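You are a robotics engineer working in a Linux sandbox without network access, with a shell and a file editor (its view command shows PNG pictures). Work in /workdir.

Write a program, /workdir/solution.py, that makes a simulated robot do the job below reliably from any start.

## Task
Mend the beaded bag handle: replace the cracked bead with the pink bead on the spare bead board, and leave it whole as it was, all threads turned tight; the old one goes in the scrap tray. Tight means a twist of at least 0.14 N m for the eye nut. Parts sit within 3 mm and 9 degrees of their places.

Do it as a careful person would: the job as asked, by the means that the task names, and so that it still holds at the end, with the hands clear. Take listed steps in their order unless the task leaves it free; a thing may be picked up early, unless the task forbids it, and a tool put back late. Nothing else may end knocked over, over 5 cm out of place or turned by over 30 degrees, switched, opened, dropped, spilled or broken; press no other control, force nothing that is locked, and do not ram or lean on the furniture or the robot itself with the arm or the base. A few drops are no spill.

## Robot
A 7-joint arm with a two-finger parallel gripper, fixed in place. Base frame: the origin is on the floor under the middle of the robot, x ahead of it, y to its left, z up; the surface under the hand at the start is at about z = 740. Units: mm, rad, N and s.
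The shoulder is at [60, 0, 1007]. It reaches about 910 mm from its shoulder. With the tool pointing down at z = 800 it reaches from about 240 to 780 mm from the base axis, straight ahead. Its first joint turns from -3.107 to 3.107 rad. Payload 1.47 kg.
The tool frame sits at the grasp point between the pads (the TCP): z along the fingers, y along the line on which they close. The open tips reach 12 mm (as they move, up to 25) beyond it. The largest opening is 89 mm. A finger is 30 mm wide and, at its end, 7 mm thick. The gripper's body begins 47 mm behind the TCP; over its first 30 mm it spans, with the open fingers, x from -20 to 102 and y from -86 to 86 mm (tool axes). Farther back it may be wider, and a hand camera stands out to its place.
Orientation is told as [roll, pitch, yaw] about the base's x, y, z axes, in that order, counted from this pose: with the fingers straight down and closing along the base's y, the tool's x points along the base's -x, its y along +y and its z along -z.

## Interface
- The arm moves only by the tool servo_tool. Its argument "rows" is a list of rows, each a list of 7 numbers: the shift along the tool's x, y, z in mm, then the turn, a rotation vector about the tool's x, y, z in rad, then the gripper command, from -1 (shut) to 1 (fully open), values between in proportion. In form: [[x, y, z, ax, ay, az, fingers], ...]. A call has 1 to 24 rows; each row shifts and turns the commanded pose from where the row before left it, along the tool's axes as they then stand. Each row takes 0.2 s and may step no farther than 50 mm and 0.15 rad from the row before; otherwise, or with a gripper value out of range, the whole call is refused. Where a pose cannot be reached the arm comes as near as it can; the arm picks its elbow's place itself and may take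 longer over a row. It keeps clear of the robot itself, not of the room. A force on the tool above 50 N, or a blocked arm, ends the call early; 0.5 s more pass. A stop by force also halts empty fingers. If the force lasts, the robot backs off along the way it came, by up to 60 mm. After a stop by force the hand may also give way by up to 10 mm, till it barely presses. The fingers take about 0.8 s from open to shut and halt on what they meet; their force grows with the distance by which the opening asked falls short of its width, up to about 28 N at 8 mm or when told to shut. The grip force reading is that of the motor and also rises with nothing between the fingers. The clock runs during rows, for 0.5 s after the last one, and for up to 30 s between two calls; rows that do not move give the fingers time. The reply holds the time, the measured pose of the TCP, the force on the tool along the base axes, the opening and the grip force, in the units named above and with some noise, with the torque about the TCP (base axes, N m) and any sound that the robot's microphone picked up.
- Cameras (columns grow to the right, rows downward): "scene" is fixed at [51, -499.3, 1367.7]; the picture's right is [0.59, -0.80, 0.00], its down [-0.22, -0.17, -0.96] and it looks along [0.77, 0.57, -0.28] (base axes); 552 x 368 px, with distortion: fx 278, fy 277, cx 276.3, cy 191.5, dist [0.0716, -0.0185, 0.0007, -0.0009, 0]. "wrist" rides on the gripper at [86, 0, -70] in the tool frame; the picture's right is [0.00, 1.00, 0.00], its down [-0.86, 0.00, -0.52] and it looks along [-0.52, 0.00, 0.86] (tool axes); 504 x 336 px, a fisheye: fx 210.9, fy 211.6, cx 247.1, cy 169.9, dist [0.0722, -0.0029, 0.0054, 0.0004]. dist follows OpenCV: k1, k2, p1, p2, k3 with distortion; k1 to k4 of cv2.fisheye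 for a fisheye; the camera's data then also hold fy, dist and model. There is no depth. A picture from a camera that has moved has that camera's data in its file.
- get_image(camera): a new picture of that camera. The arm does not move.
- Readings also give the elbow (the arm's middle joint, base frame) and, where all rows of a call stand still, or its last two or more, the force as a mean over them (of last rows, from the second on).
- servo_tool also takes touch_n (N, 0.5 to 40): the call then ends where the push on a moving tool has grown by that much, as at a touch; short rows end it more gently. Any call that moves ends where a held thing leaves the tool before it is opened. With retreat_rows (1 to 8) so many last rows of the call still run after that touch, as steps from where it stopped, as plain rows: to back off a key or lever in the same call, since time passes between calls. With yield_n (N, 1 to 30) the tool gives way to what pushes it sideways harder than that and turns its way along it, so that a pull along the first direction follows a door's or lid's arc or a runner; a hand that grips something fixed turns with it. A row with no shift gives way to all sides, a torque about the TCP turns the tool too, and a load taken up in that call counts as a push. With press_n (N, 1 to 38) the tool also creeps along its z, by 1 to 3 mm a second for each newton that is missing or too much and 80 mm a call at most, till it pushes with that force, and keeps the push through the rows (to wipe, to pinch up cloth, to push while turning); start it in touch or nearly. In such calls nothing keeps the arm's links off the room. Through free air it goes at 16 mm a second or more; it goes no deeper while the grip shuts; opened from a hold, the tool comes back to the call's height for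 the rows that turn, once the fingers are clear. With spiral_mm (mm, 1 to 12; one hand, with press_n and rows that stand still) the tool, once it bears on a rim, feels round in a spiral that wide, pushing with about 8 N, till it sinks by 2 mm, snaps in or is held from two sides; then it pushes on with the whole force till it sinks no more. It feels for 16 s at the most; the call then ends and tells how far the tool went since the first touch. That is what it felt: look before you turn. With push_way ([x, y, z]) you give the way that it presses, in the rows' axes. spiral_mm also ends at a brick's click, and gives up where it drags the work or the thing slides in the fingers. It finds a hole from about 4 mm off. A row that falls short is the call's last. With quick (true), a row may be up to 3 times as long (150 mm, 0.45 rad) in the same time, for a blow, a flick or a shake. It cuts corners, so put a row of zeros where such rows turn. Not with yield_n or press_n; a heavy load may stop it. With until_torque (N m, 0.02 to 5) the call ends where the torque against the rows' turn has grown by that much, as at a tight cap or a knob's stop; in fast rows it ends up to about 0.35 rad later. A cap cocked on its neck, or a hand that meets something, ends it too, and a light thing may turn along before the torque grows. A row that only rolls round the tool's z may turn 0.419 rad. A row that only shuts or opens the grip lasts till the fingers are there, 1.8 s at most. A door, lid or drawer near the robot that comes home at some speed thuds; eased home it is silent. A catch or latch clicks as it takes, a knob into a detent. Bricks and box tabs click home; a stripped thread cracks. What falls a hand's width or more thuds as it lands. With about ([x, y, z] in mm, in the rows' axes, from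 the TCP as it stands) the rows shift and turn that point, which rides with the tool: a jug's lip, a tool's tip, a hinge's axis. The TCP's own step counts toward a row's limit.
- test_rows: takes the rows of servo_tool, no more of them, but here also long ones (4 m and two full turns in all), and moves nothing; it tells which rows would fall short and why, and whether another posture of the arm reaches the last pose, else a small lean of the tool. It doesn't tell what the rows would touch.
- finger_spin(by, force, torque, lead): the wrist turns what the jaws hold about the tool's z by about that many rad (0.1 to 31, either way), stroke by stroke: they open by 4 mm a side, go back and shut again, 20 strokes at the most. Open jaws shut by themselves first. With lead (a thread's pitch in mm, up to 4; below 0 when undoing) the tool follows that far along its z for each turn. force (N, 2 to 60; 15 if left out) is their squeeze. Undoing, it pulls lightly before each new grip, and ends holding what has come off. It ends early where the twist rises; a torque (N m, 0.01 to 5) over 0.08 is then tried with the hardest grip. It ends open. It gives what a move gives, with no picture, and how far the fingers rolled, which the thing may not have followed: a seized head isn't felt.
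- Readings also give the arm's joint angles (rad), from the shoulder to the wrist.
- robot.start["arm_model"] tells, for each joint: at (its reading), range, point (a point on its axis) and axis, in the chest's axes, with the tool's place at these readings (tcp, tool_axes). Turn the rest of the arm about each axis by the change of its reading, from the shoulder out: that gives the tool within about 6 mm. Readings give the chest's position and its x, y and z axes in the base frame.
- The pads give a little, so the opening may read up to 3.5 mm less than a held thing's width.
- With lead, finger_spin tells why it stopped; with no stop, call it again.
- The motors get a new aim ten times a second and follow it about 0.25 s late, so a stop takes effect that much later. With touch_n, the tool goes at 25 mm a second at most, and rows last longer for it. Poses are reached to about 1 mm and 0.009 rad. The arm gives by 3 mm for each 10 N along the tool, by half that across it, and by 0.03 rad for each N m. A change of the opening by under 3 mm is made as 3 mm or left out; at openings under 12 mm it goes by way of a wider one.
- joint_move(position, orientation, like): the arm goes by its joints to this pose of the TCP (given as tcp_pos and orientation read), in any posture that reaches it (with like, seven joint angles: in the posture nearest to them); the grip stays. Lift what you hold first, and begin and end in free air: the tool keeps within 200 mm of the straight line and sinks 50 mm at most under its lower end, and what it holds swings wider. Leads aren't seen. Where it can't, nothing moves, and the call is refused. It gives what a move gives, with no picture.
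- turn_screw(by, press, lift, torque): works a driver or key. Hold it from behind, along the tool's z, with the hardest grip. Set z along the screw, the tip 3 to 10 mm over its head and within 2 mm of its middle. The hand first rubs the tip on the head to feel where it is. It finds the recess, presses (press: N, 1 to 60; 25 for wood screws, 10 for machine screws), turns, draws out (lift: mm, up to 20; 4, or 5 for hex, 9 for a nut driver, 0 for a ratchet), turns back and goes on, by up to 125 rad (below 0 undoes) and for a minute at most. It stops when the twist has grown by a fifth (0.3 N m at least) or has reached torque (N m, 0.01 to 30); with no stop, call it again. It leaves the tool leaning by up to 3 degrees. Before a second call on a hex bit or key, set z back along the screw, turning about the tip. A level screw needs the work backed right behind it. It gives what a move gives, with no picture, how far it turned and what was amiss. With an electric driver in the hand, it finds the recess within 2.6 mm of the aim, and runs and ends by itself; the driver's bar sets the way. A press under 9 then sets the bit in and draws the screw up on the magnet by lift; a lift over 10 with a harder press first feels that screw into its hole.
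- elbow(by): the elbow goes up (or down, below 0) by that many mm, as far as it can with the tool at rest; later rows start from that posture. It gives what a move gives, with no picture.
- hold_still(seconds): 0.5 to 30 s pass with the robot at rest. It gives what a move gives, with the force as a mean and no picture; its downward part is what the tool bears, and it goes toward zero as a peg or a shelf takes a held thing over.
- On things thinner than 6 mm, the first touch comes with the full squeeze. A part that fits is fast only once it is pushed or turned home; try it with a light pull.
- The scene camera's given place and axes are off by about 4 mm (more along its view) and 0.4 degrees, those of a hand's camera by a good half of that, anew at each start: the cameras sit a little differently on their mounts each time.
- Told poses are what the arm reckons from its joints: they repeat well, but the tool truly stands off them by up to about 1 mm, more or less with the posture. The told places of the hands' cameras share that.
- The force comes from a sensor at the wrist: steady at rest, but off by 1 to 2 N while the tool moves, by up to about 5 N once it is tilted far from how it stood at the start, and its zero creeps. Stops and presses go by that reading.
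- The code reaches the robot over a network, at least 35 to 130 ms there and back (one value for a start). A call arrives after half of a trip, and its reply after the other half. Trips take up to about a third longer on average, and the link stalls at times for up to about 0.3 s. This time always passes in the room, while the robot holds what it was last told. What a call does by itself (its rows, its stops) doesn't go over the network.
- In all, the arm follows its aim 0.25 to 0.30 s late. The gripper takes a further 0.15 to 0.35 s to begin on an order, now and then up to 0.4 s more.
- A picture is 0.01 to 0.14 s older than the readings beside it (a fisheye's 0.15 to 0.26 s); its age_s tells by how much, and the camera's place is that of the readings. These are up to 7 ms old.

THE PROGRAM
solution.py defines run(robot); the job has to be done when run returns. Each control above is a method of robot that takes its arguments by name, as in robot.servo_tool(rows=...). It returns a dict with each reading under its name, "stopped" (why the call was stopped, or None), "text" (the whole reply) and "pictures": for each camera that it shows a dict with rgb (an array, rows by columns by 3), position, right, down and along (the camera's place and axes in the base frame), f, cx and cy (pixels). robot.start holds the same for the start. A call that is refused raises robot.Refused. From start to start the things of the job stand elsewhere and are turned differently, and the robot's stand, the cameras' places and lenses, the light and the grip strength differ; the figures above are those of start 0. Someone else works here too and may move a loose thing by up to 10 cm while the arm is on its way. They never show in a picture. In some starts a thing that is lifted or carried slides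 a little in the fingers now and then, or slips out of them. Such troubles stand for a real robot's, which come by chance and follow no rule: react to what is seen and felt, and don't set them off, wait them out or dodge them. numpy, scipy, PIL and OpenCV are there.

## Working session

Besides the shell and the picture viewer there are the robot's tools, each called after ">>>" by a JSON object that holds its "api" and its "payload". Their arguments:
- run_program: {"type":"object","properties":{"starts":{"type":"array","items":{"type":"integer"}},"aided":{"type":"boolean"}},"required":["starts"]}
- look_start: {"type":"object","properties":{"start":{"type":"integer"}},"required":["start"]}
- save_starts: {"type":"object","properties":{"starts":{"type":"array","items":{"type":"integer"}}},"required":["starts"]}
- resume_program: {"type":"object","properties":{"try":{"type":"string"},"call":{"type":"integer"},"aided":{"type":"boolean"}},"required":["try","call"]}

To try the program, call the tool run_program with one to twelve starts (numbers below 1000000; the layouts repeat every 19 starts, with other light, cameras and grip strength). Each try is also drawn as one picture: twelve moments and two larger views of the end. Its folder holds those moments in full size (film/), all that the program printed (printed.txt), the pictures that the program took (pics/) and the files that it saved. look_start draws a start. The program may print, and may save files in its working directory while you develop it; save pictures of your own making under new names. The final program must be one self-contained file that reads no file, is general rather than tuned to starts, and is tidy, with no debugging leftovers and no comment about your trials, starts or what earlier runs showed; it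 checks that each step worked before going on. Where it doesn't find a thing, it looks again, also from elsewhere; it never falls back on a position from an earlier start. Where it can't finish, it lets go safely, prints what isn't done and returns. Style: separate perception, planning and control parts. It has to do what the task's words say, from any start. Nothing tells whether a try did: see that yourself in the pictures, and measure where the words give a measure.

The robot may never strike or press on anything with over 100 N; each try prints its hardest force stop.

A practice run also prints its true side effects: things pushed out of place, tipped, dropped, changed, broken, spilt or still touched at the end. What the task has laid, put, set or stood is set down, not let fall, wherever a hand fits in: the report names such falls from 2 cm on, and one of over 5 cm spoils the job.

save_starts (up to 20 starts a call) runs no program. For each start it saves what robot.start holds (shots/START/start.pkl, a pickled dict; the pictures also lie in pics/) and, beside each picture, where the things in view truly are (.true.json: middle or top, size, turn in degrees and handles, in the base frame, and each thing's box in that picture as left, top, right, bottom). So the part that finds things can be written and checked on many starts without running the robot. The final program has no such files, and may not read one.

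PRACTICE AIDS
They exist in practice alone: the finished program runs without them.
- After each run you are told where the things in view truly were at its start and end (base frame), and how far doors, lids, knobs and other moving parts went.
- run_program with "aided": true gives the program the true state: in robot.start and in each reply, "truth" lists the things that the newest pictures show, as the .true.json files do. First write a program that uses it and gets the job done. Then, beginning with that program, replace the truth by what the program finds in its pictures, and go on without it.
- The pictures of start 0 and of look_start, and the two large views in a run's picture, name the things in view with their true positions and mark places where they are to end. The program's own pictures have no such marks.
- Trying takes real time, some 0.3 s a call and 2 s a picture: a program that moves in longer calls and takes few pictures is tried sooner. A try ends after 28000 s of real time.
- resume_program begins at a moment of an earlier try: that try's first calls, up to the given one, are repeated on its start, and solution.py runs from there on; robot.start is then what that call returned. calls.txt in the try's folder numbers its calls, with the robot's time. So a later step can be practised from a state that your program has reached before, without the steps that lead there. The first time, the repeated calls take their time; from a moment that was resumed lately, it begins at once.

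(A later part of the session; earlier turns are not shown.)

```bash
cd /workdir && cat src/2_planning.py
```

```text
# ======================================================================================
# Planning
# ======================================================================================

HOVER = 45.0                  # the hand stops this far above a place to look at it
GRIP_ROOM = 12.0              # the fingers open this much wider than a part
EYE_OPENING = 34.0
EYE_GRIP_LEVEL = 19.5         # finger tips above the nut's foot
LOOK_TILT = 0.26
SCOOP_TILT = -0.44            # leaning back, so that a lying part can be turned upright
STEEPEST_TILT = 0.92          # any more and the forearm comes too near the table
FOREARM_ROOM = 110.0          # around the line from the elbow to the wrist
PARKING_SPACE = 45.0
DRAG = 30.0                   # how far a part is drawn at a time, where it cannot be gripped
TIP_CLEARANCE = 15.0          # between a held part and the rod's tip, with room for the part to have slid
TIP_SEARCH = np.vstack([np.zeros((1, 2)), circle(1.7, 6), circle(3.2, 8)])   # where to try for the tip
# Headings relative to the line from the base, the best first. A leaning hand must not point along
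# that line, where the wrist is singular.
LEAN_SWINGS = (-0.8, -0.6, -1.0, -1.25, -1.5, 0.8, 0.6, 1.0, 1.25, 1.5, -1.8, 1.8, -2.1, 2.1)
UPRIGHT_SWINGS = (-0.8, 0.0, -0.4, 0.4, 0.8, -1.2, 1.2, -1.6, 1.6, -2.0, 2.0, -2.4, 2.4)
ALL_SWINGS = sorted(np.arange(-2.4, 2.5, 0.15), key=abs)
# Ways to set the fingers beside a part: their lowest point, their tilt, and how far that point lies past its middle.
FINGER_SETTINGS = ((TIP_MIDDLE, 0.0, 0.0), (REAR_CORNER, 0.4, -4.0), (REAR_CORNER, LEAN, 0.0),
                   (REAR_CORNER, 0.0, -6.0), (FRONT_CORNER, 0.0, 6.0), (FRONT_CORNER, SCOOP_TILT, 4.0))


@dataclass(frozen=True, eq=False)
class Pose:
    """The TCP's place, the way the camera side faces, and how far the fingers lean that way."""
    tcp: np.ndarray
    heading: float
    tilt: float

    @classmethod
    def placing(cls, anchor, point, heading, tilt):
        """The pose that puts a point of the tool frame on a point of the base frame."""
        return cls(point - cls(point, heading, tilt).axes @ anchor, heading, tilt)

    @classmethod
    def measured(cls, readings):
        axes = tool_axes(readings["orientation"])
        heading = math.atan2(axes[0, 1], -axes[1, 1])
        tilt = math.atan2(axes[:2, 2] @ direction(heading), -axes[2, 2])
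        return cls(np.array(readings["tcp_pos"], float), heading, tilt)

    @property
    def orientation(self):
        return [0.0, float(self.tilt), float(wrap(self.heading + math.pi))]

    @property
    def axes(self):
        return tool_axes(self.orientation)

    @property
    def swing(self):
        return wrap(self.heading - bearing(self.tcp))

    def point(self, anchor):
        return self.tcp + self.axes @ anchor

    def shifted(self, xy=(0.0, 0.0), z=0.0):
        return replace(self, tcp=self.tcp + at(xy, z))

    def above(self, z):
        """The same pose, but no lower than z."""
        return self.shifted(z=max(z - self.tcp[2], 0.0))

    def drawn_in(self, tilt):
        """A pose on the same bearing, well within reach, in which the hand can swing freely."""
        radius = np.clip(np.linalg.norm(self.tcp[:2]), 450.0, 600.0)
        return Pose(at(radius * direction(bearing(self.tcp)), self.tcp[2]), self.heading, tilt)


def path(start, end, step, turn):
    """Poses from start to end that go around the base, not past it, in steps within the limits."""
    first, last = (np.array([np.linalg.norm(pose.tcp[:2]), bearing(pose.tcp), pose.tcp[2], pose.swing, pose.tilt])
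                   for pose in (start, end))
    outward, around, rise, swing, tilt = last - first
    length = math.sqrt(outward ** 2 + (around * max(first[0], last[0])) ** 2 + rise ** 2)
    count = max(1, math.ceil(length / step - 1e-6), math.ceil(math.hypot(around + swing, tilt) / turn))
    return [Pose(at(radius * direction(angle), z), angle + swing, tilt)
            for radius, angle, z, swing, tilt in np.linspace(first, last, count + 1)[1:]]


def route(start, end, cruise_z):
    """Waypoints from one pose to a place above another: up, and across."""
    turn = abs(end.swing - start.swing)
    if np.linalg.norm(end.tcp[:2] - start.tcp[:2]) < 15 and turn + abs(end.tilt - start.tilt) < 0.1:
        z = max(start.tcp[2], end.tcp[2])
        return [start.above(z), end.above(z)]
    first, last = start.above(cruise_z), end.above(cruise_z)
    same_side = start.swing * end.swing > 0 and min(abs(start.swing), abs(end.swing)) > 0.4
    if same_side or max(start.tilt, end.tilt) <= LOOK_TILT + 0.05:
        return [first, last]
    return [first, first.drawn_in(LOOK_TILT), last.drawn_in(LOOK_TILT), last]


class ArmModel:
    """The arm's kinematics, for postures with the elbow up."""
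    MOVING = [0, 1, 3, 4, 5, 6]
    LEAST = np.array([-2.9, -1.5, -0.1, 0.75, -2.6, 0.2, -2.9])
    LEAST_AT_A_STRETCH = np.array([-2.9, -1.5, -0.1, 0.45, -2.6, 0.2, -2.9])
    MOST = np.array([2.9, 1.9, 0.1, 2.75, 2.6, 2.6, 2.9])

    def __init__(self, start):
        model, chest, to_base = start["arm_model"], start["chest position"], np.array(start["chest axes"])
        self.home = np.array(model["at"])
        self.points = np.array(model["point"]) @ to_base + chest
        self.axes = np.array(model["axis"]) @ to_base
        self.axes /= np.linalg.norm(self.axes, axis=1, keepdims=True)
        self.tcp = np.array(model["tcp"]) @ to_base + chest
        self.tool = (np.array(model["tool_axes"]) @ to_base).T

    def forward(self, angles):
        """The TCP, the tool's axes, and each joint's place and axis."""
        turn, shift, points, axes = np.eye(3), np.zeros(3), [], []
        steps = Rotation.from_rotvec(self.axes * (angles - self.home)[:, None]).as_matrix()
        for point, axis, step in zip(self.points, self.axes, steps):
            points.append(turn @ point + shift)
            axes.append(turn @ axis)
            shift = shift + turn @ (point - step @ point)
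            turn = turn @ step
        return turn @ self.tcp + shift, turn @ self.tool, np.array(points), np.array(axes)

    @staticmethod
    def twisted(angles):
        """Whether the upper arm has rolled so far round that its joints are near their ends."""
        return abs(angles[2]) > 2.0

    def elbow_drift(self, angles, pose):
        """How far the elbow is from its place in the elbow-up posture."""
        upright = self.posture(pose, stretch=True)
        return 0.0 if upright is None else np.linalg.norm(self.forward(angles)[2][3] - self.forward(upright)[2][3])

    def posture(self, pose, stretch=False):
        """Joint angles that reach a pose with room to spare, or None."""
        least = self.LEAST_AT_A_STRETCH if stretch else self.LEAST
        angles = np.array([bearing(pose.tcp), 0.3, 0.0, 1.5, 0.0, 1.2, -pose.swing])
        for target in (pose.drawn_in(0.0), pose.drawn_in(pose.tilt / 2), pose):
            angles, reached = self._approach(angles, target)
        return angles if reached and np.all((angles > least) & (angles < self.MOST)) else None

    def _approach(self, angles, pose):
        angles, wanted = angles.copy(), pose.axes
        for _ in range(25):
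            tcp, tool, points, axes = self.forward(angles)
            error = np.r_[(pose.tcp - tcp) / 300, Rotation.from_matrix(wanted @ tool.T).as_rotvec()]
            if np.linalg.norm(error) < 2e-3:
                return angles, True
            jacobian = np.vstack([np.cross(axes, tcp - points).T / 300, axes.T])[:, self.MOVING]
            step = jacobian.T @ np.linalg.solve(jacobian @ jacobian.T + 1e-3 * np.eye(6), error)
            angles[self.MOVING] += step * min(1.0, 0.4 / np.abs(step).max())
        return angles, False


class Bench:
    """What is known about the things on the table."""

    def __init__(self):
        self.table_z = ROUGH_TABLE_Z
        self.rod = None
        self.jig = self.bead_tray = self.scrap_tray = self.board = None
        self.paper = np.empty((0, 3))
        self.bare_table = np.empty((0, 2))
        self.nut = Part(NUT, NUT.name)
        self.spare = Part(PINK, "spare bead")
        self.on_rod = [Part(kind, kind.name) for kind in BEAD_ORDER] + [self.nut]
        self.parts = self.on_rod + [self.spare]

    @property
    def rod_tip_z(self):
        return self.table_z + ROD_TIP_LEVEL

    @property
    def top_z(self):
        """Height of the handle's highest point."""
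        return self.table_z + HANDLE_TOP_LEVEL if self.nut in self.on_rod else self.rod_tip_z

    @property
    def cruise_z(self):
        """A TCP height at which the hand and what it holds pass over the handle."""
        return self.table_z + (HANDLE_TOP_LEVEL + 40 if self.nut in self.on_rod else ROD_TIP_LEVEL + 62)

    def seat_z(self, part):
        """Height of a part's foot on the rod; if it is not there yet, on top of those that are."""
        below = self.on_rod[:self.on_rod.index(part)] if part in self.on_rod else self.on_rod
        return self.table_z + FIRST_BEAD_LEVEL + sum(other.kind.height for other in below)

    def footprints(self):
        return [each for each in (self.jig, self.bead_tray, self.scrap_tray, self.board) if each is not None]

    def floor_at(self, xy):
        heights = [block[2] if each.shape.floor is None else each.shape.floor
                   for each in self.footprints() for i, block in enumerate(each.shape.blocks)
                   if each.depth(xy, i) > 0]
        return self.table_z + max(heights, default=0.0)

    def loose_parts(self, without=None):
        return [part for part in self.parts if part.xy is not None and part is not without]

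    def parts_around(self, part, reach):
        """The other loose parts within reach of a loose part, the nearest first."""
        distances = {other: np.linalg.norm(other.xy - part.xy) for other in self.loose_parts(without=part)}
        return sorted((other for other in distances if distances[other] < reach), key=distances.get)

    def jig_blocks(self):
        """The corners of each of the jig's blocks, grown a little."""
        corners = np.array([[-1, -1], [-1, 1], [1, -1], [1, 1]])
        return [np.vstack([at(self.jig.to_base(corners * [length / 2 + 2, width / 2 + 2]), self.table_z + rise)
                           for rise in (0, height)]) for length, width, height in JIG.blocks]

    def handle_points(self):
        """Points on the rod and on the parts that are threaded on it."""
        levels = np.arange(self.table_z + FIRST_BEAD_LEVEL, self.rod_tip_z, 6.0)
        return np.vstack([at(self.rod + circle(ROD_RADIUS, 6), z) for z in [*levels, self.rod_tip_z]]
                         + [whole_points(part.kind, at(self.rod, self.seat_z(part)), UP) for part in self.on_rod])

    def obstacles(self, without=None, handle=True):
        groups = [self.paper] + [whole_points(part.kind, *part_frame(part)) for part in self.loose_parts(without)]
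        for each in self.footprints():
            for length, width, height in each.shape.blocks:
                top = grid(length / 2, width / 2, TRAY_WALL)
                if each.shape.floor is not None:
                    top = top[(np.array([length, width]) / 2 - np.abs(top)).min(axis=1) <= TRAY_WALL]
                groups.append(at(each.to_base(top), self.table_z + height))
        if self.board is not None:
            for peg in self.board.to_base([[-BOARD_PEG_SPACING, 0], [BOARD_PEG_SPACING, 0]]):
                groups.append(body_points(PINK, at(peg, self.floor_at(peg)), UP))
        return np.vstack(groups + ([self.handle_points()] if handle else []))


def clearance(pose, gap, obstacles):
    """The least distance between the hand and any obstacle point."""
    local = (obstacles - pose.tcp) @ pose.axes
    local = local[(np.abs(local[:, :2]) < 130).all(axis=1) & (local[:, 2] < 45)]
    boxes = hand_boxes(gap)
    outside = np.maximum(np.maximum(boxes[:, None, 0] - local, local - boxes[:, None, 1]), 0)
    return np.linalg.norm(outside, axis=-1).min(initial=99.0)


@dataclass(frozen=True)
class Release:
    """How a held part is set down: the hand's tilt, the part's stance, and its angle from the hand's heading."""
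    tilt: float
    stance: str = UPRIGHT
    angle: float = 0.0


@dataclass(frozen=True, eq=False)
class Grip:
    """How to close the fingers on a part."""
    pose: Pose
    opening: float
    width: float              # the gap to expect
    release: Release
    ready: bool = False       # whether the part can go on the rod as it is held


@dataclass(eq=False)
class Hold:
    """A part in the fingers; foot and axis are in the tool frame."""
    part: Part
    grip: Grip
    foot: np.ndarray
    axis: np.ndarray
    gap: float


def pinch_level(kind):
    """Height of the finger tips above the foot of an upright part."""
    return min(6.0, kind.height / 4 - 0.5)


def pinch(kind, foot, heading):
    """The leaning grip on the side of an upright bead."""
    pose = Pose.placing(REAR_CORNER, foot + pinch_level(kind) * UP, heading, LEAN)
    return Grip(pose, 2 * kind.radius + GRIP_ROOM, 2 * kind.radius, Release(LEAN), ready=True)


def scoop(part, heading):
    """A grip on the side of a lying part, with the heading along its axis, from which it can be stood up."""
    kind = part.kind
    point = at(part.xy + (kind.height / 2 + 1) * direction(heading), part.floor + 2.5)
    pose = Pose.placing(FRONT_CORNER, point, heading, SCOOP_TILT)
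    return Grip(pose, 2 * kind.radius + GRIP_ROOM, 2 * kind.radius, Release(STEEPEST_TILT))


def topple_grip(nut, heading):
    """A grip on the body of the inverted nut, from which it can be laid on its side."""
    point = at(nut.xy - 8.0 * direction(heading), nut.floor + NUT_HEIGHT - NUT.height)
    pose = Pose.placing(REAR_CORNER, point, heading, SCOOP_TILT)
    return Grip(pose, 2 * NUT.radius + GRIP_ROOM, 2 * NUT.radius, Release(STEEPEST_TILT, LYING))


def eye_grip(foot, heading):
    """A grip from straight above on the flats of the nut's eye."""
    pose = Pose.placing(TIP_MIDDLE, foot + EYE_GRIP_LEVEL * UP, heading, 0.0)
    return Grip(pose, EYE_OPENING, EYE_THICKNESS, Release(0.0), ready=True)


def rough_grips(part):
    """Grips of all sorts, which only serve to get a part out of an awkward place."""
    kind = part.kind
    if part.stance == LYING:
        ways = [(part.angle + quarter * math.pi / 2 + skew, quarter % 2 == 1, abs(skew))
                for skew in (0.0, -0.2, 0.2, -0.4, 0.4) for quarter in ((0, 2) if kind is NUT else (0, 2, 1, 3))]
        levels = (2.5, kind.radius - 3.0)
    else:
        ways = [(bearing(part.xy) + swing, False, 0.0) for swing in ALL_SWINGS]
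        levels = (pinch_level(kind), max(pinch_level(kind), kind.height - kind.bevel - 6.0))
        if part.stance == INVERTED:
            levels = (NUT_HEIGHT - NUT.height,)
    for room, (heading, endwise, skew), level, (anchor, tilt, ahead) in itertools.product(
            (GRIP_ROOM, 5.0), ways, levels, FINGER_SETTINGS):
        width, length = (kind.height, 2 * kind.radius) if endwise else (2 * kind.radius, kind.height)
        pose = Pose.placing(anchor, at(part.xy + ahead * direction(heading), part.floor + level), heading, tilt)
        yield Grip(pose, width + skew * length + room, width, Release(tilt, part.stance, part.angle - heading))


def along_axis(angle, xy, swing):
    """Of the two headings along a line at xy, the one whose swing is nearer to the given one."""
    return bearing(xy) + swing + wrap(2 * (angle - bearing(xy) - swing)) / 2


class Planner:
    """Chooses hand poses that the arm reaches and that keep clear of the things on the bench."""

    def __init__(self, start, bench):
        self.arm = ArmModel(start)
        self.bench = bench
        self.blocked = []             # poses at which the arm was held up

    def reachable(self, pose, obstacles, stretch):
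        """Whether the arm gets to a pose from above without its forearm meeting an obstacle."""
        if any(np.linalg.norm(pose.tcp[:2] - other.tcp[:2]) < 25
               and abs(wrap(pose.heading - other.heading)) + abs(pose.tilt - other.tilt) < 0.3
               for other in self.blocked):
            return False
        angles = self.arm.posture(pose, stretch)
        if angles is None or self.arm.posture(pose.above(self.bench.cruise_z), stretch) is None:
            return False
        elbow, wrist = self.arm.forward(angles)[2][[3, 5]]
        forearm = np.linspace(elbow, wrist, 15)
        return np.linalg.norm(obstacles[:, None] - forearm, axis=-1).min(initial=999.0) > FOREARM_ROOM

    def _is_clear(self, pose, gap, obstacles, margin, stretch=False):
        """Whether the hand can come straight down to a pose."""
        return (all(clearance(pose.shifted(z=rise), gap, obstacles) >= margin for rise in (0.0, HOVER))
                and self.reachable(pose, obstacles, stretch))

    def _first_clear(self, grips, obstacles, margins=(10.0, 3.0), stretch=False):
        return next((grip for margin in margins for grip in grips
                     if self._is_clear(grip.pose, grip.opening, obstacles, margin, stretch)), None)

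    def overview(self, xy):
        """A pose for a wide look down on a place, or as near to it as the arm gets."""
        for radius in np.arange(min(max(np.linalg.norm(xy), 480.0), 760.0), 400.0, -30.0):
            point = at(radius * direction(bearing(xy)), self.bench.table_z + 400)
            pose = Pose.placing(CAMERA, point, bearing(xy) - 0.45, LOOK_TILT)
            if self.arm.posture(pose) is not None:
                break
        return pose

    def rod_heading(self):
        """A heading for all the work on the rod."""
        foot = at(self.bench.rod, self.bench.table_z + FIRST_BEAD_LEVEL + TEAL.height)
        grips = [pinch(PINK, foot, bearing(foot) + swing) for swing in LEAN_SWINGS]
        grip = self._first_clear(grips, self.bench.obstacles(handle=False))
        return None if grip is None else grip.pose.heading

    def side_look(self, part, azimuth):
        """A pose from which the camera sees a threaded bead's side; azimuth 0 is the robot's side."""
        sight = bearing(self.bench.rod) + azimuth
        poses = [Pose.placing(CAMERA, at(self.bench.rod - distance * direction(sight), self.bench.seat_z(part) + rise),
                              sight + aside, LEAN + 0.1)
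                 for rise, distance in ((131, 130), (150, 145)) for aside in (-0.6, 0.6)]
        obstacles = self.bench.obstacles()
        return next((pose for pose in poses if self._is_clear(pose, FULL_GAP, obstacles, 10.0)), None)

    def close_look(self, part, trial, opening):
        """A pose with the camera straight above the place where a part is thought to be."""
        obstacles, foot = self.bench.obstacles(without=part), at(trial.xy, trial.floor)
        grips = [pinch(part.kind, foot, bearing(foot) + swing) for swing in (*LEAN_SWINGS, *ALL_SWINGS)]
        best = self._first_clear(grips[:len(LEAN_SWINGS)], obstacles)
        poses = [grip.pose.shifted(z=rise) for rise in (HOVER, 2 * HOVER, 4 * HOVER)
                 for grip in ([] if best is None else [best]) + grips]
        return next((pose for pose in poses if self._is_clear(pose, opening, obstacles, 5.0, stretch=True)), None)

    def _best_grips(self, part):
        """The grips that get a loose part ready for the rod soonest."""
        foot = at(part.xy, part.floor)
        if part.stance == INVERTED:
            return [topple_grip(part, bearing(foot) + swing) for swing in UPRIGHT_SWINGS]
        if part.stance == LYING:
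            ways = [part.angle] if part.kind is NUT else [along_axis(part.angle, foot, swing) for swing in (0, math.pi)]
            return [scoop(part, way + aside) for aside in (0.0, -0.15, 0.15) for way in ways]
        if part.kind is NUT:
            return [eye_grip(foot, along_axis(part.angle, foot, swing)) for swing in (0, math.pi)]
        return [pinch(part.kind, foot, bearing(foot) + swing) for swing in LEAN_SWINGS]

    def pick(self, part):
        obstacles = self.bench.obstacles(without=part)
        return (self._first_clear(self._best_grips(part), obstacles)
                or self._first_clear(list(rough_grips(part)), obstacles, (8.0, 4.0, 1.5), stretch=True))

    def drag(self, part):
        """A pose with the shut fingers on a part's top, and a shift that draws it to a roomier place."""
        obstacles = self.bench.obstacles(without=part)
        lines = part.xy + np.linspace(0, DRAG, 8)[:, None] * circle(1.0)[:, None]
        room = np.linalg.norm(lines[:, :, None] - obstacles[:, :2], axis=-1).min(axis=2)
        free = room.min(axis=1) > min(room[0, 0], part.kind.radius + 8) - 1
        merit = np.minimum(room[:, -1], 45) - 0.5 * np.maximum(np.linalg.norm(lines[:, -1], axis=1), 650)
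        top = at(part.xy, whole_points(part.kind, *part_frame(part))[:, 2].max())
        starts = [Pose.placing(anchor, top, bearing(top) + swing, tilt)
                  for anchor, tilt, _ in FINGER_SETTINGS[:3] for swing in ALL_SWINGS]
        starts = [pose for pose in starts if self._is_clear(pose, 0.0, obstacles, 1.0, stretch=True)]
        for end in lines[free, -1][np.argsort(-merit[free])]:
            for start in starts:
                if self._is_clear(start.shifted(end - part.xy), 0.0, obstacles, 1.0, stretch=True):
                    return start, end - part.xy
        return None

    def _set_downs(self, hold, xy):
        """Ways to set the held part down at a place: the hand's pose, and the part as it then rests."""
        floor, kind, release = self.bench.floor_at(xy), hold.part.kind, hold.grip.release
        outline = np.vstack([whole_points(kind, hold.foot, hold.axis), REAR_CORNER, FRONT_CORNER])
        for swing in LEAN_SWINGS if release.tilt > LOOK_TILT else UPRIGHT_SWINGS:
            heading = bearing(xy) + swing
            pose = Pose.placing(hold.foot + hold.axis * kind.height / 2, at(xy, floor), heading, release.tilt)
            lowest = pose.tcp[2] + (outline @ pose.axes[2]).min()
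            yield (pose.shifted(z=floor - lowest),
                   Part(kind, hold.part.name, xy, floor, release.stance, heading + release.angle))

    def _set_down(self, hold, places, margin, to_be_taken_again):
        obstacles = self.bench.obstacles(without=hold.part)
        for xy in places:
            for pose, resting in itertools.islice(self._set_downs(hold, xy), 3 if to_be_taken_again else None):
                if (self._is_clear(pose, hold.grip.opening, obstacles, margin)
                        and (not to_be_taken_again or self._first_clear(self._best_grips(resting), obstacles))):
                    return pose, resting
        return None

    def parking(self, hold):
        """A free place for the held part: in the bead tray if the arm can work there, else on the table."""
        bench, areas = self.bench, [(self.bench.bare_table, 2 * PARKING_SPACE)]
        if bench.bead_tray is not None:
            length, width, _ = BEAD_TRAY.blocks[0]
            areas.insert(0, (bench.bead_tray.to_base(grid(length / 2 - 28, width / 2 - 28, 14.0)), PARKING_SPACE))
        taken = np.array([bench.rod] + [part.xy for part in bench.loose_parts(without=hold.part)])
        for places, space in areas:
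            free = places[np.linalg.norm(places[:, None] - taken, axis=-1).min(axis=1) >= space]
            effort = np.linalg.norm(free - bench.rod, axis=1) + np.abs(np.linalg.norm(free, axis=1) - 550)
            found = self._set_down(hold, free[np.argsort(effort)[:40]], 6.0, to_be_taken_again=True)
            if found is not None:
                return found
        return None

    def scrapping(self, hold):
        """A place for the held part in the scrap tray, as near its middle as the hand gets."""
        length, width, _ = SCRAP_TRAY.blocks[0]
        inside = grid(length / 2 - 25, width / 2 - 25, 7.5)
        places = self.bench.scrap_tray.to_base(inside[np.argsort(np.linalg.norm(inside, axis=1))])
        return self._set_down(hold, places, 8.0, False) or self._set_down(hold, places, 3.0, False)
```

```bash
cd /workdir && sed -n 1,400p src/3_control.py
```

```text
# ======================================================================================
# Control
# ======================================================================================

class Setback(Exception):
    """A step went wrong in a way that another attempt may mend."""


class Blocked(Setback):
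    """The arm was held up on its way."""


class GiveUp(Exception):
    """The job cannot be finished."""


class Hand:
    """Moves the tool and the fingers, takes pictures, and notices when a held part is lost."""

    def __init__(self, robot):
        self.robot = robot
        self.readings = robot.start
        self.camera = Camera.as_told(robot.start["pictures"]["wrist"], robot.start)
        self.opening = FULL_GAP
        self.hold = None
        self._aim_where_it_is()
        self.trail = [self.pose]      # the poses of the latest move

    @property
    def gap(self):
        return self.readings["finger_gap"]

    @property
    def measured(self):
        return Pose.measured(self.readings)

    @property
    def angles(self):
        return np.array(self.readings["joint angles"])

    def _aim_where_it_is(self):
        self.pose = self.measured
        self._aim = self.pose.tcp, tool_axes(self.readings["orientation"])

    def _row(self, shift=np.zeros(3), turn=np.zeros(3)):
        return [*map(float, shift), *map(float, turn), float(np.clip(2 * self.opening / FULL_GAP - 1, -1, 1))]

    def _take(self, readings):
        self.readings = readings
        if self.hold is not None and self.gap < self.hold.gap - min(4.0, self.hold.gap / 2):
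            self._aim_where_it_is()
            name, self.hold = self.hold.part.name, None
            raise Setback(f"the {name} slipped out of the fingers")

    def _follow(self, poses, **stops):
        """Run through poses; tells whether a stop or a touch held the hand back."""
        for first in range(0, len(poses), 24):
            (tcp, axes), rows = self._aim, []
            self.trail = [self.pose] + poses[first:first + 24]
            for self.pose in self.trail[1:]:
                turn = Rotation.from_matrix(axes.T @ self.pose.axes).as_rotvec()
                rows.append(self._row(axes.T @ (self.pose.tcp - tcp), turn))
                tcp, axes = self.pose.tcp, self.pose.axes
            self._take(self.robot.servo_tool(rows=rows, **stops))
            miss = self.measured.tcp - tcp
            twist = Rotation.from_matrix(axes.T @ tool_axes(self.readings["orientation"])).as_rotvec()
            if self.readings["stopped"]:
                self._aim_where_it_is()
                return True
            if np.linalg.norm(miss) > 5 or np.linalg.norm(twist) > 0.06:
                if "touch_n" in stops:
                    self.pose, self._aim = self.measured, (tcp, axes)
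                    return True
                self._aim_where_it_is()
                raise Blocked("the arm fell short of a pose")
            self._aim = tcp + 0.3 * miss, axes @ Rotation.from_rotvec(0.3 * twist).as_matrix()
        return False

    def move(self, *waypoints, step=35.0, turn=0.12):
        poses = [self.pose]
        for waypoint in waypoints:
            poses += path(poses[-1], waypoint, step, turn)
        if self._follow(poses[1:]):
            raise Blocked(self.readings["stopped"])

    def feel(self, target, force=3.0, step=1.5):
        """Go slowly to a pose; tells whether the hand touched something on the way."""
        return self._follow(path(self.pose, target, step, 0.1), touch_n=force)

    def twist(self, angle, rise, step, **stops):
        """Turn the upright tool about its axis; tells whether a stop ended the turn."""
        target = replace(self.pose.shifted(z=rise), heading=self.pose.heading + angle)
        return self._follow(path(self.pose, target, 5.0, step), **stops)

    def jump(self, pose, posture):
        """Go through free air by the joints, into a given posture."""
        self._take(self.robot.joint_move(position=[float(value) for value in pose.tcp], orientation=pose.orientation,
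                                         like=[float(angle) for angle in posture]))
        self._aim_where_it_is()

    def raise_elbow(self):
        self._take(self.robot.elbow(by=200.0))

    def open(self, opening):
        self.hold = None
        if abs(opening - self.opening) > 1:
            self.opening = opening
            self._take(self.robot.servo_tool(rows=[self._row()]))

    def shut_on(self, grip):
        """Shut the fingers; tells whether they met something of the grip's width."""
        self.open(0.0)
        return -2.5 < self.gap - grip.width < (1.5 if grip.ready else 6.0)

    def rest(self):
        """Let the arm settle; gives the upward force on the tool."""
        self._take(self.robot.hold_still(seconds=0.5))
        return self.readings.get("mean force", self.readings["contact_force"])[2]

    def torque(self):
        """The torque about the vertical on the resting tool."""
        self.rest()
        return self.readings["wrist_torque"][2]

    def look(self):
        self.rest()
        return View(self.camera, self.robot.get_image(camera="wrist")["pictures"]["wrist"], self.readings)


class Scout:
    """Takes the hand where it has to look, and keeps the Bench up to date."""

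    def __init__(self, hand, bench, planner):
        self.hand, self.bench, self.planner = hand, bench, planner

    def travel(self, target):
        """Go up, across and down, with the elbow high so that the forearm stays above the handle."""
        hand, arm = self.hand, self.planner.arm
        if arm.twisted(hand.angles) and np.linalg.norm(target.tcp[:2] - hand.pose.tcp[:2]) > 15:
            self.untwist_arm()
        try:
            hand.move(*route(hand.pose, target, self.bench.cruise_z))
            if arm.elbow_drift(hand.angles, hand.pose) > 50:
                hand.raise_elbow()
            if hand.pose.tcp[2] > target.tcp[2] + 0.1:
                hand.move(target)
        except Blocked:
            self.planner.blocked.append(target)
            raise

    def untwist_arm(self):
        """Bring the arm back into its elbow-up posture, high above the table."""
        hand = self.hand
        pose = self.planner.overview(600.0 * direction(bearing(hand.pose.tcp)))
        hand.move(hand.pose.above(self.bench.cruise_z))
        with suppress(Blocked, hand.robot.Refused):
            hand.move(hand.pose.drawn_in(hand.pose.tilt).above(pose.tcp[2]))
            hand.jump(pose, self.planner.arm.posture(pose))

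    def look_from(self, pose, opening):
        """Go to a pose with empty fingers, and take a picture there."""
        if np.linalg.norm(pose.tcp[:2] - self.hand.pose.tcp[:2]) > 15:
            self.hand.move(self.hand.pose.above(self.bench.cruise_z))
        self.hand.open(opening)
        self.travel(pose)
        return self.hand.look()

    def overview(self, xy):
        """A wide look down on a place, in which the handle counts as hidden."""
        view = self.look_from(self.planner.overview(xy), FULL_GAP)
        view.hide(self.bench.handle_points())
        return view

    def survey(self):
        """Find the jig and what stands around it."""
        hand, bench = self.hand, self.bench
        first = View(hand.camera, hand.robot.start["pictures"]["wrist"], hand.robot.start)
        rough = find_shape(first, JIG, bench.table_z, first.eye[:2], 650.0, least_score=0.3)
        places = [600.0 * direction(angle) for angle in (0.0, 0.7, -0.7, 1.4, -1.4)]
        for place in places if rough is None else [rough.xy] + places:
            pose = self.planner.overview(place)
            hand.jump(pose, self.planner.arm.posture(pose))
            view = hand.look()
            bench.jig = find_shape(view, JIG, bench.table_z, place, 300.0, least_score=0.4)
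            if bench.jig is not None:
                break
        else:
            raise GiveUp("the jig was not found")
        hand.camera = Camera(hand.camera.place + find_mount_error([first, view]), hand.camera.axes, view.tint)
        bench.rod = bench.jig.xy
        for place in self._places_around(bench.rod):
            view = self.overview(place)
            self._note_furniture(view, place)
            if not len(bench.bare_table):
                bench.bare_table = find_bare_table(view, bench.table_z, bench.rod, 280.0)
            if bench.spare.xy is None:
                self._note_spare(view, place)
            if bench.scrap_tray is not None and bench.spare.xy is not None:
                return
        raise GiveUp("the scrap tray or the spare bead was not found")

    @staticmethod
    def _places_around(xy):
        """Places to look at: this one first, then others further and further off."""
        radius = np.linalg.norm(xy)
        return [xy] + [(radius + outward) * direction(bearing(xy) + aside / radius)
                       for outward, aside in ((-200, 0), (0, -220), (0, 220), (170, 0),
                                              (-200, -330), (-200, 330), (100, -450), (100, 450))]

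    def _note_furniture(self, view, near):
        bench = self.bench
        bench.bead_tray = bench.bead_tray or find_shape(view, BEAD_TRAY, bench.table_z, near, 330.0, 0.8)
        bench.scrap_tray = bench.scrap_tray or find_shape(view, SCRAP_TRAY, bench.table_z, near, 400.0, 0.6)
        bench.board = bench.board or find_board(view, bench.table_z, near, 400.0)
        self._note_paper(view)

    def _note_paper(self, view):
        bench = self.bench
        bench.paper = np.vstack([bench.paper, find_paper(view, bench.table_z, bench.rod, 450.0, bench.bead_tray)])

    def _note_spare(self, view, near):
        for xy in self._unclaimed(view, self.bench.spare, near, 400.0)[:1]:
            self.bench.spare.xy, self.bench.spare.floor = xy, self.bench.floor_at(xy)

    def _unclaimed(self, view, part, near, reach):
        """Places that look like the part, leaving out other things of its colour and the leaflet's pictures."""
        bench = self.bench
        others = [other.xy for other in bench.loose_parts(without=part) if other.kind.colour == part.kind.colour]
        known = np.vstack([bench.paper[:, :2], np.reshape(others, (-1, 2))])
        for block in bench.jig_blocks() if part.kind.colour in JIG.colours else []:
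            view.hide(block)
        return [xy for xy in find_candidates(view, part.kind, bench.floor_at(near), near, reach)
                if np.linalg.norm(known - xy, axis=1).min(initial=99.0) > 15]

    def measure_handle(self, heading):
        """Look down on the handle for the rod's place and the way the nut's eye runs."""
        bench, nut = self.bench, self.bench.nut
        for _ in range(4):
            view = self.look_from(Pose.placing(REAR_CORNER, at(bench.rod, bench.top_z + 15), heading, LEAN), FULL_GAP)
            seen, match = fit_part([view], replace(nut, xy=bench.rod, floor=bench.seat_z(nut)), 8.0)
            shift, bench.rod = np.linalg.norm(seen.xy - bench.rod), seen.xy
            if shift < 2 and match > 1.2:
                nut.angle = find_eye_angle(view, seen.xy, seen.floor)
                self._note_paper(view)
                return
        raise GiveUp("the eye nut was not found on top of the handle")

    def find_cracked_bead(self):
        pink = [part for part in self.bench.on_rod if part.kind is PINK]
        marks = np.zeros(len(pink))
        for azimuth, clear_lead in ((0.0, 2.0), (-0.9, 1.8), (0.9, 1.6), (-1.5, 1.4), (1.5, 1.3)):
            for index, part in enumerate(pink):
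                pose = self.planner.side_look(part, azimuth)
                if pose is not None:
                    view = self.look_from(pose, FULL_GAP)
                    marks[index] = max(marks[index], crack_strength(view, self.bench.rod, self.bench.seat_z(part)))
            if marks.min() > 0 and marks.max() > max(0.06, clear_lead * marks.min()):
                return pink[int(np.argmax(marks))]
        raise GiveUp("no crack was seen on any bead")

    def locate(self, part):
        """Find a loose part and how it rests, searching the table if it is not where it was left."""
        if part.xy is not None and self._inspect(part, part.xy):
            return
        last_known = self.hand.pose.tcp[:2] if part.xy is None else part.xy
        part.xy, tried = None, []
        for place in self._places_around(last_known):
            view = self.overview(place)
            self._note_furniture(view, place)
            for xy in self._unclaimed(view, part, place, 300.0)[:4]:
                if any(np.linalg.norm(xy - other) < 15 for other in tried):
                    continue
                tried.append(xy)
                if self._inspect(part, xy):
                    for other in self.bench.parts_around(part, 70.0):      # they may have been knocked
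                        self._inspect(other, other.xy)
                    return
        raise GiveUp(f"the {part.name} was not found")

    def _inspect(self, part, xy):
        """Look closely at a place; if the part is there, note how it rests."""
        opening = 2 * part.kind.radius + 2.5 * GRIP_ROOM
        for _ in range(3):
            trial = replace(part, xy=xy, floor=self.bench.floor_at(xy))
            pose = self.planner.close_look(part, trial, opening)
            if pose is None:
                return False
            view = self.look_from(pose, opening)
            view.hide(self.bench.handle_points())
            for trial.xy in self._unclaimed(view, part, xy, 35.0)[:1] + [xy]:
                seen = recognise(view, replace(trial, floor=self.bench.floor_at(trial.xy)))
                if seen is not None:
                    break
            else:
                return False
            if np.linalg.norm(seen.xy - xy) < 6:
                part.rest_as(seen)
                return True
            xy = seen.xy
        return False

    def find_scrap_tray(self):
        """Look again for the scrap tray, which may have been moved."""
        for place in self._places_around(self.bench.scrap_tray.xy):
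            seen = find_shape(self.overview(place), SCRAP_TRAY, self.bench.table_z, place, 250.0, 0.6)
            if seen is not None:
                self.bench.scrap_tray = seen
                return
        raise GiveUp("the scrap tray was not found")


class Mender:
    """The steps of the job."""
    ATTEMPTS = 10
    TIGHT = 0.21              # N m: half as much again as is asked
    WIND_UP = 0.5             # how far the nut turns from snug to tight
    SLOW, FAST = 0.2, 0.36    # rad per row, in turning the nut
    NUT_WEIGHT = 0.5
    HEAVY = 1.25              # more than the nut weighs, less than the whole handle

    def __init__(self, robot):
        self.hand, self.bench = Hand(robot), Bench()
        self.planner = Planner(robot.start, self.bench)
        self.scout = Scout(self.hand, self.bench, self.planner)
        self.heading = None           # of the hand, for all leaning work on the rod
        self.eye_angle = None         # as the nut was found
        self.nut_turns = 0.0          # how far the nut is undone
        self.rod_sightings = []
        self.misses = 0               # attempts at a loose part that have failed in a row
        self.to_do = ["the whole job"]

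    # ---- the job ----

    def mend(self):
        bench = self.bench
        cracked = self._with_retries(self._size_up)
        cracked.name = "cracked bead"
        above = bench.on_rod[bench.on_rod.index(cracked) + 1:]
        steps = ([(f"take off the {part.name}", part, self._park) for part in reversed(above)]
                 + [("put the cracked bead in the scrap tray", cracked, self._scrap)]
                 + [(f"thread on the {part.name}", part, self._thread) for part in [bench.spare] + above[:-1]]
                 + [("screw on and tighten the eye nut", bench.nut, self._screw_on)])
        self.to_do = [words for words, _, _ in steps]
        for words, part, deliver in steps:
            self._with_retries(self._carry, part, deliver)
            self.to_do.remove(words)
        self.to_do = ["make sure that the cracked bead is still in the scrap tray"]
        if not self._with_retries(self._in_scrap_tray, cracked):
            self._with_retries(self._carry, cracked, self._scrap)
        self.to_do = []

    def stand_clear(self):
        """Set down what is in the hand, and draw the hand up and back."""
        if self.hand.hold is not None:
            self._recover()
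        if self.bench.rod is not None:
            self.scout.look_from(self.planner.overview(0.7 * self.bench.rod), FULL_GAP)

    def _with_retries(self, step, *arguments):
        for _ in range(self.ATTEMPTS):
            try:
                return step(*arguments)
            except Setback as setback:
                print("setback:", setback)
                self._recover()
        raise GiveUp("too many setbacks in one step")

    def _recover(self):
        """Get back to empty, open fingers above the work."""
        hand, bench = self.hand, self.bench
        for _ in range(3):
            try:
                if hand.hold is not None and not (hand.hold.part is bench.nut and bench.nut in bench.on_rod):
                    self._park()
                hand.open(max(hand.opening, 2 * CREAM.radius + GRIP_ROOM) if hand.opening < 1 else hand.opening)
                hand.move(hand.pose.above(bench.cruise_z))
                return
            except Setback as setback:
                print("setback:", setback)
        raise GiveUp("the hand could not be freed")

    def _size_up(self):
        """Learn where everything is; gives the bead that has to go."""
        self.scout.survey()
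        self.heading = self.planner.rod_heading()
        if self.heading is None:
            raise GiveUp("the handle is out of reach")
        self.scout.measure_handle(self.heading)
        self.eye_angle = self.bench.nut.angle
        error = self._feel_handle_top() - self.bench.top_z
        self.bench.table_z += error
        self.bench.spare.floor += error
        return self.scout.find_cracked_bead()

    def _feel_handle_top(self):
        """Touch the top of the nut's eye with shut fingers; gives its height."""
        hand, bench = self.hand, self.bench
        tips = np.array([0.0, 0.0, tip_reach(0.0)])
        start = Pose.placing(tips, at(bench.rod, bench.top_z + 12), along_axis(bench.nut.angle, bench.rod, 0.0), 0.0)
```

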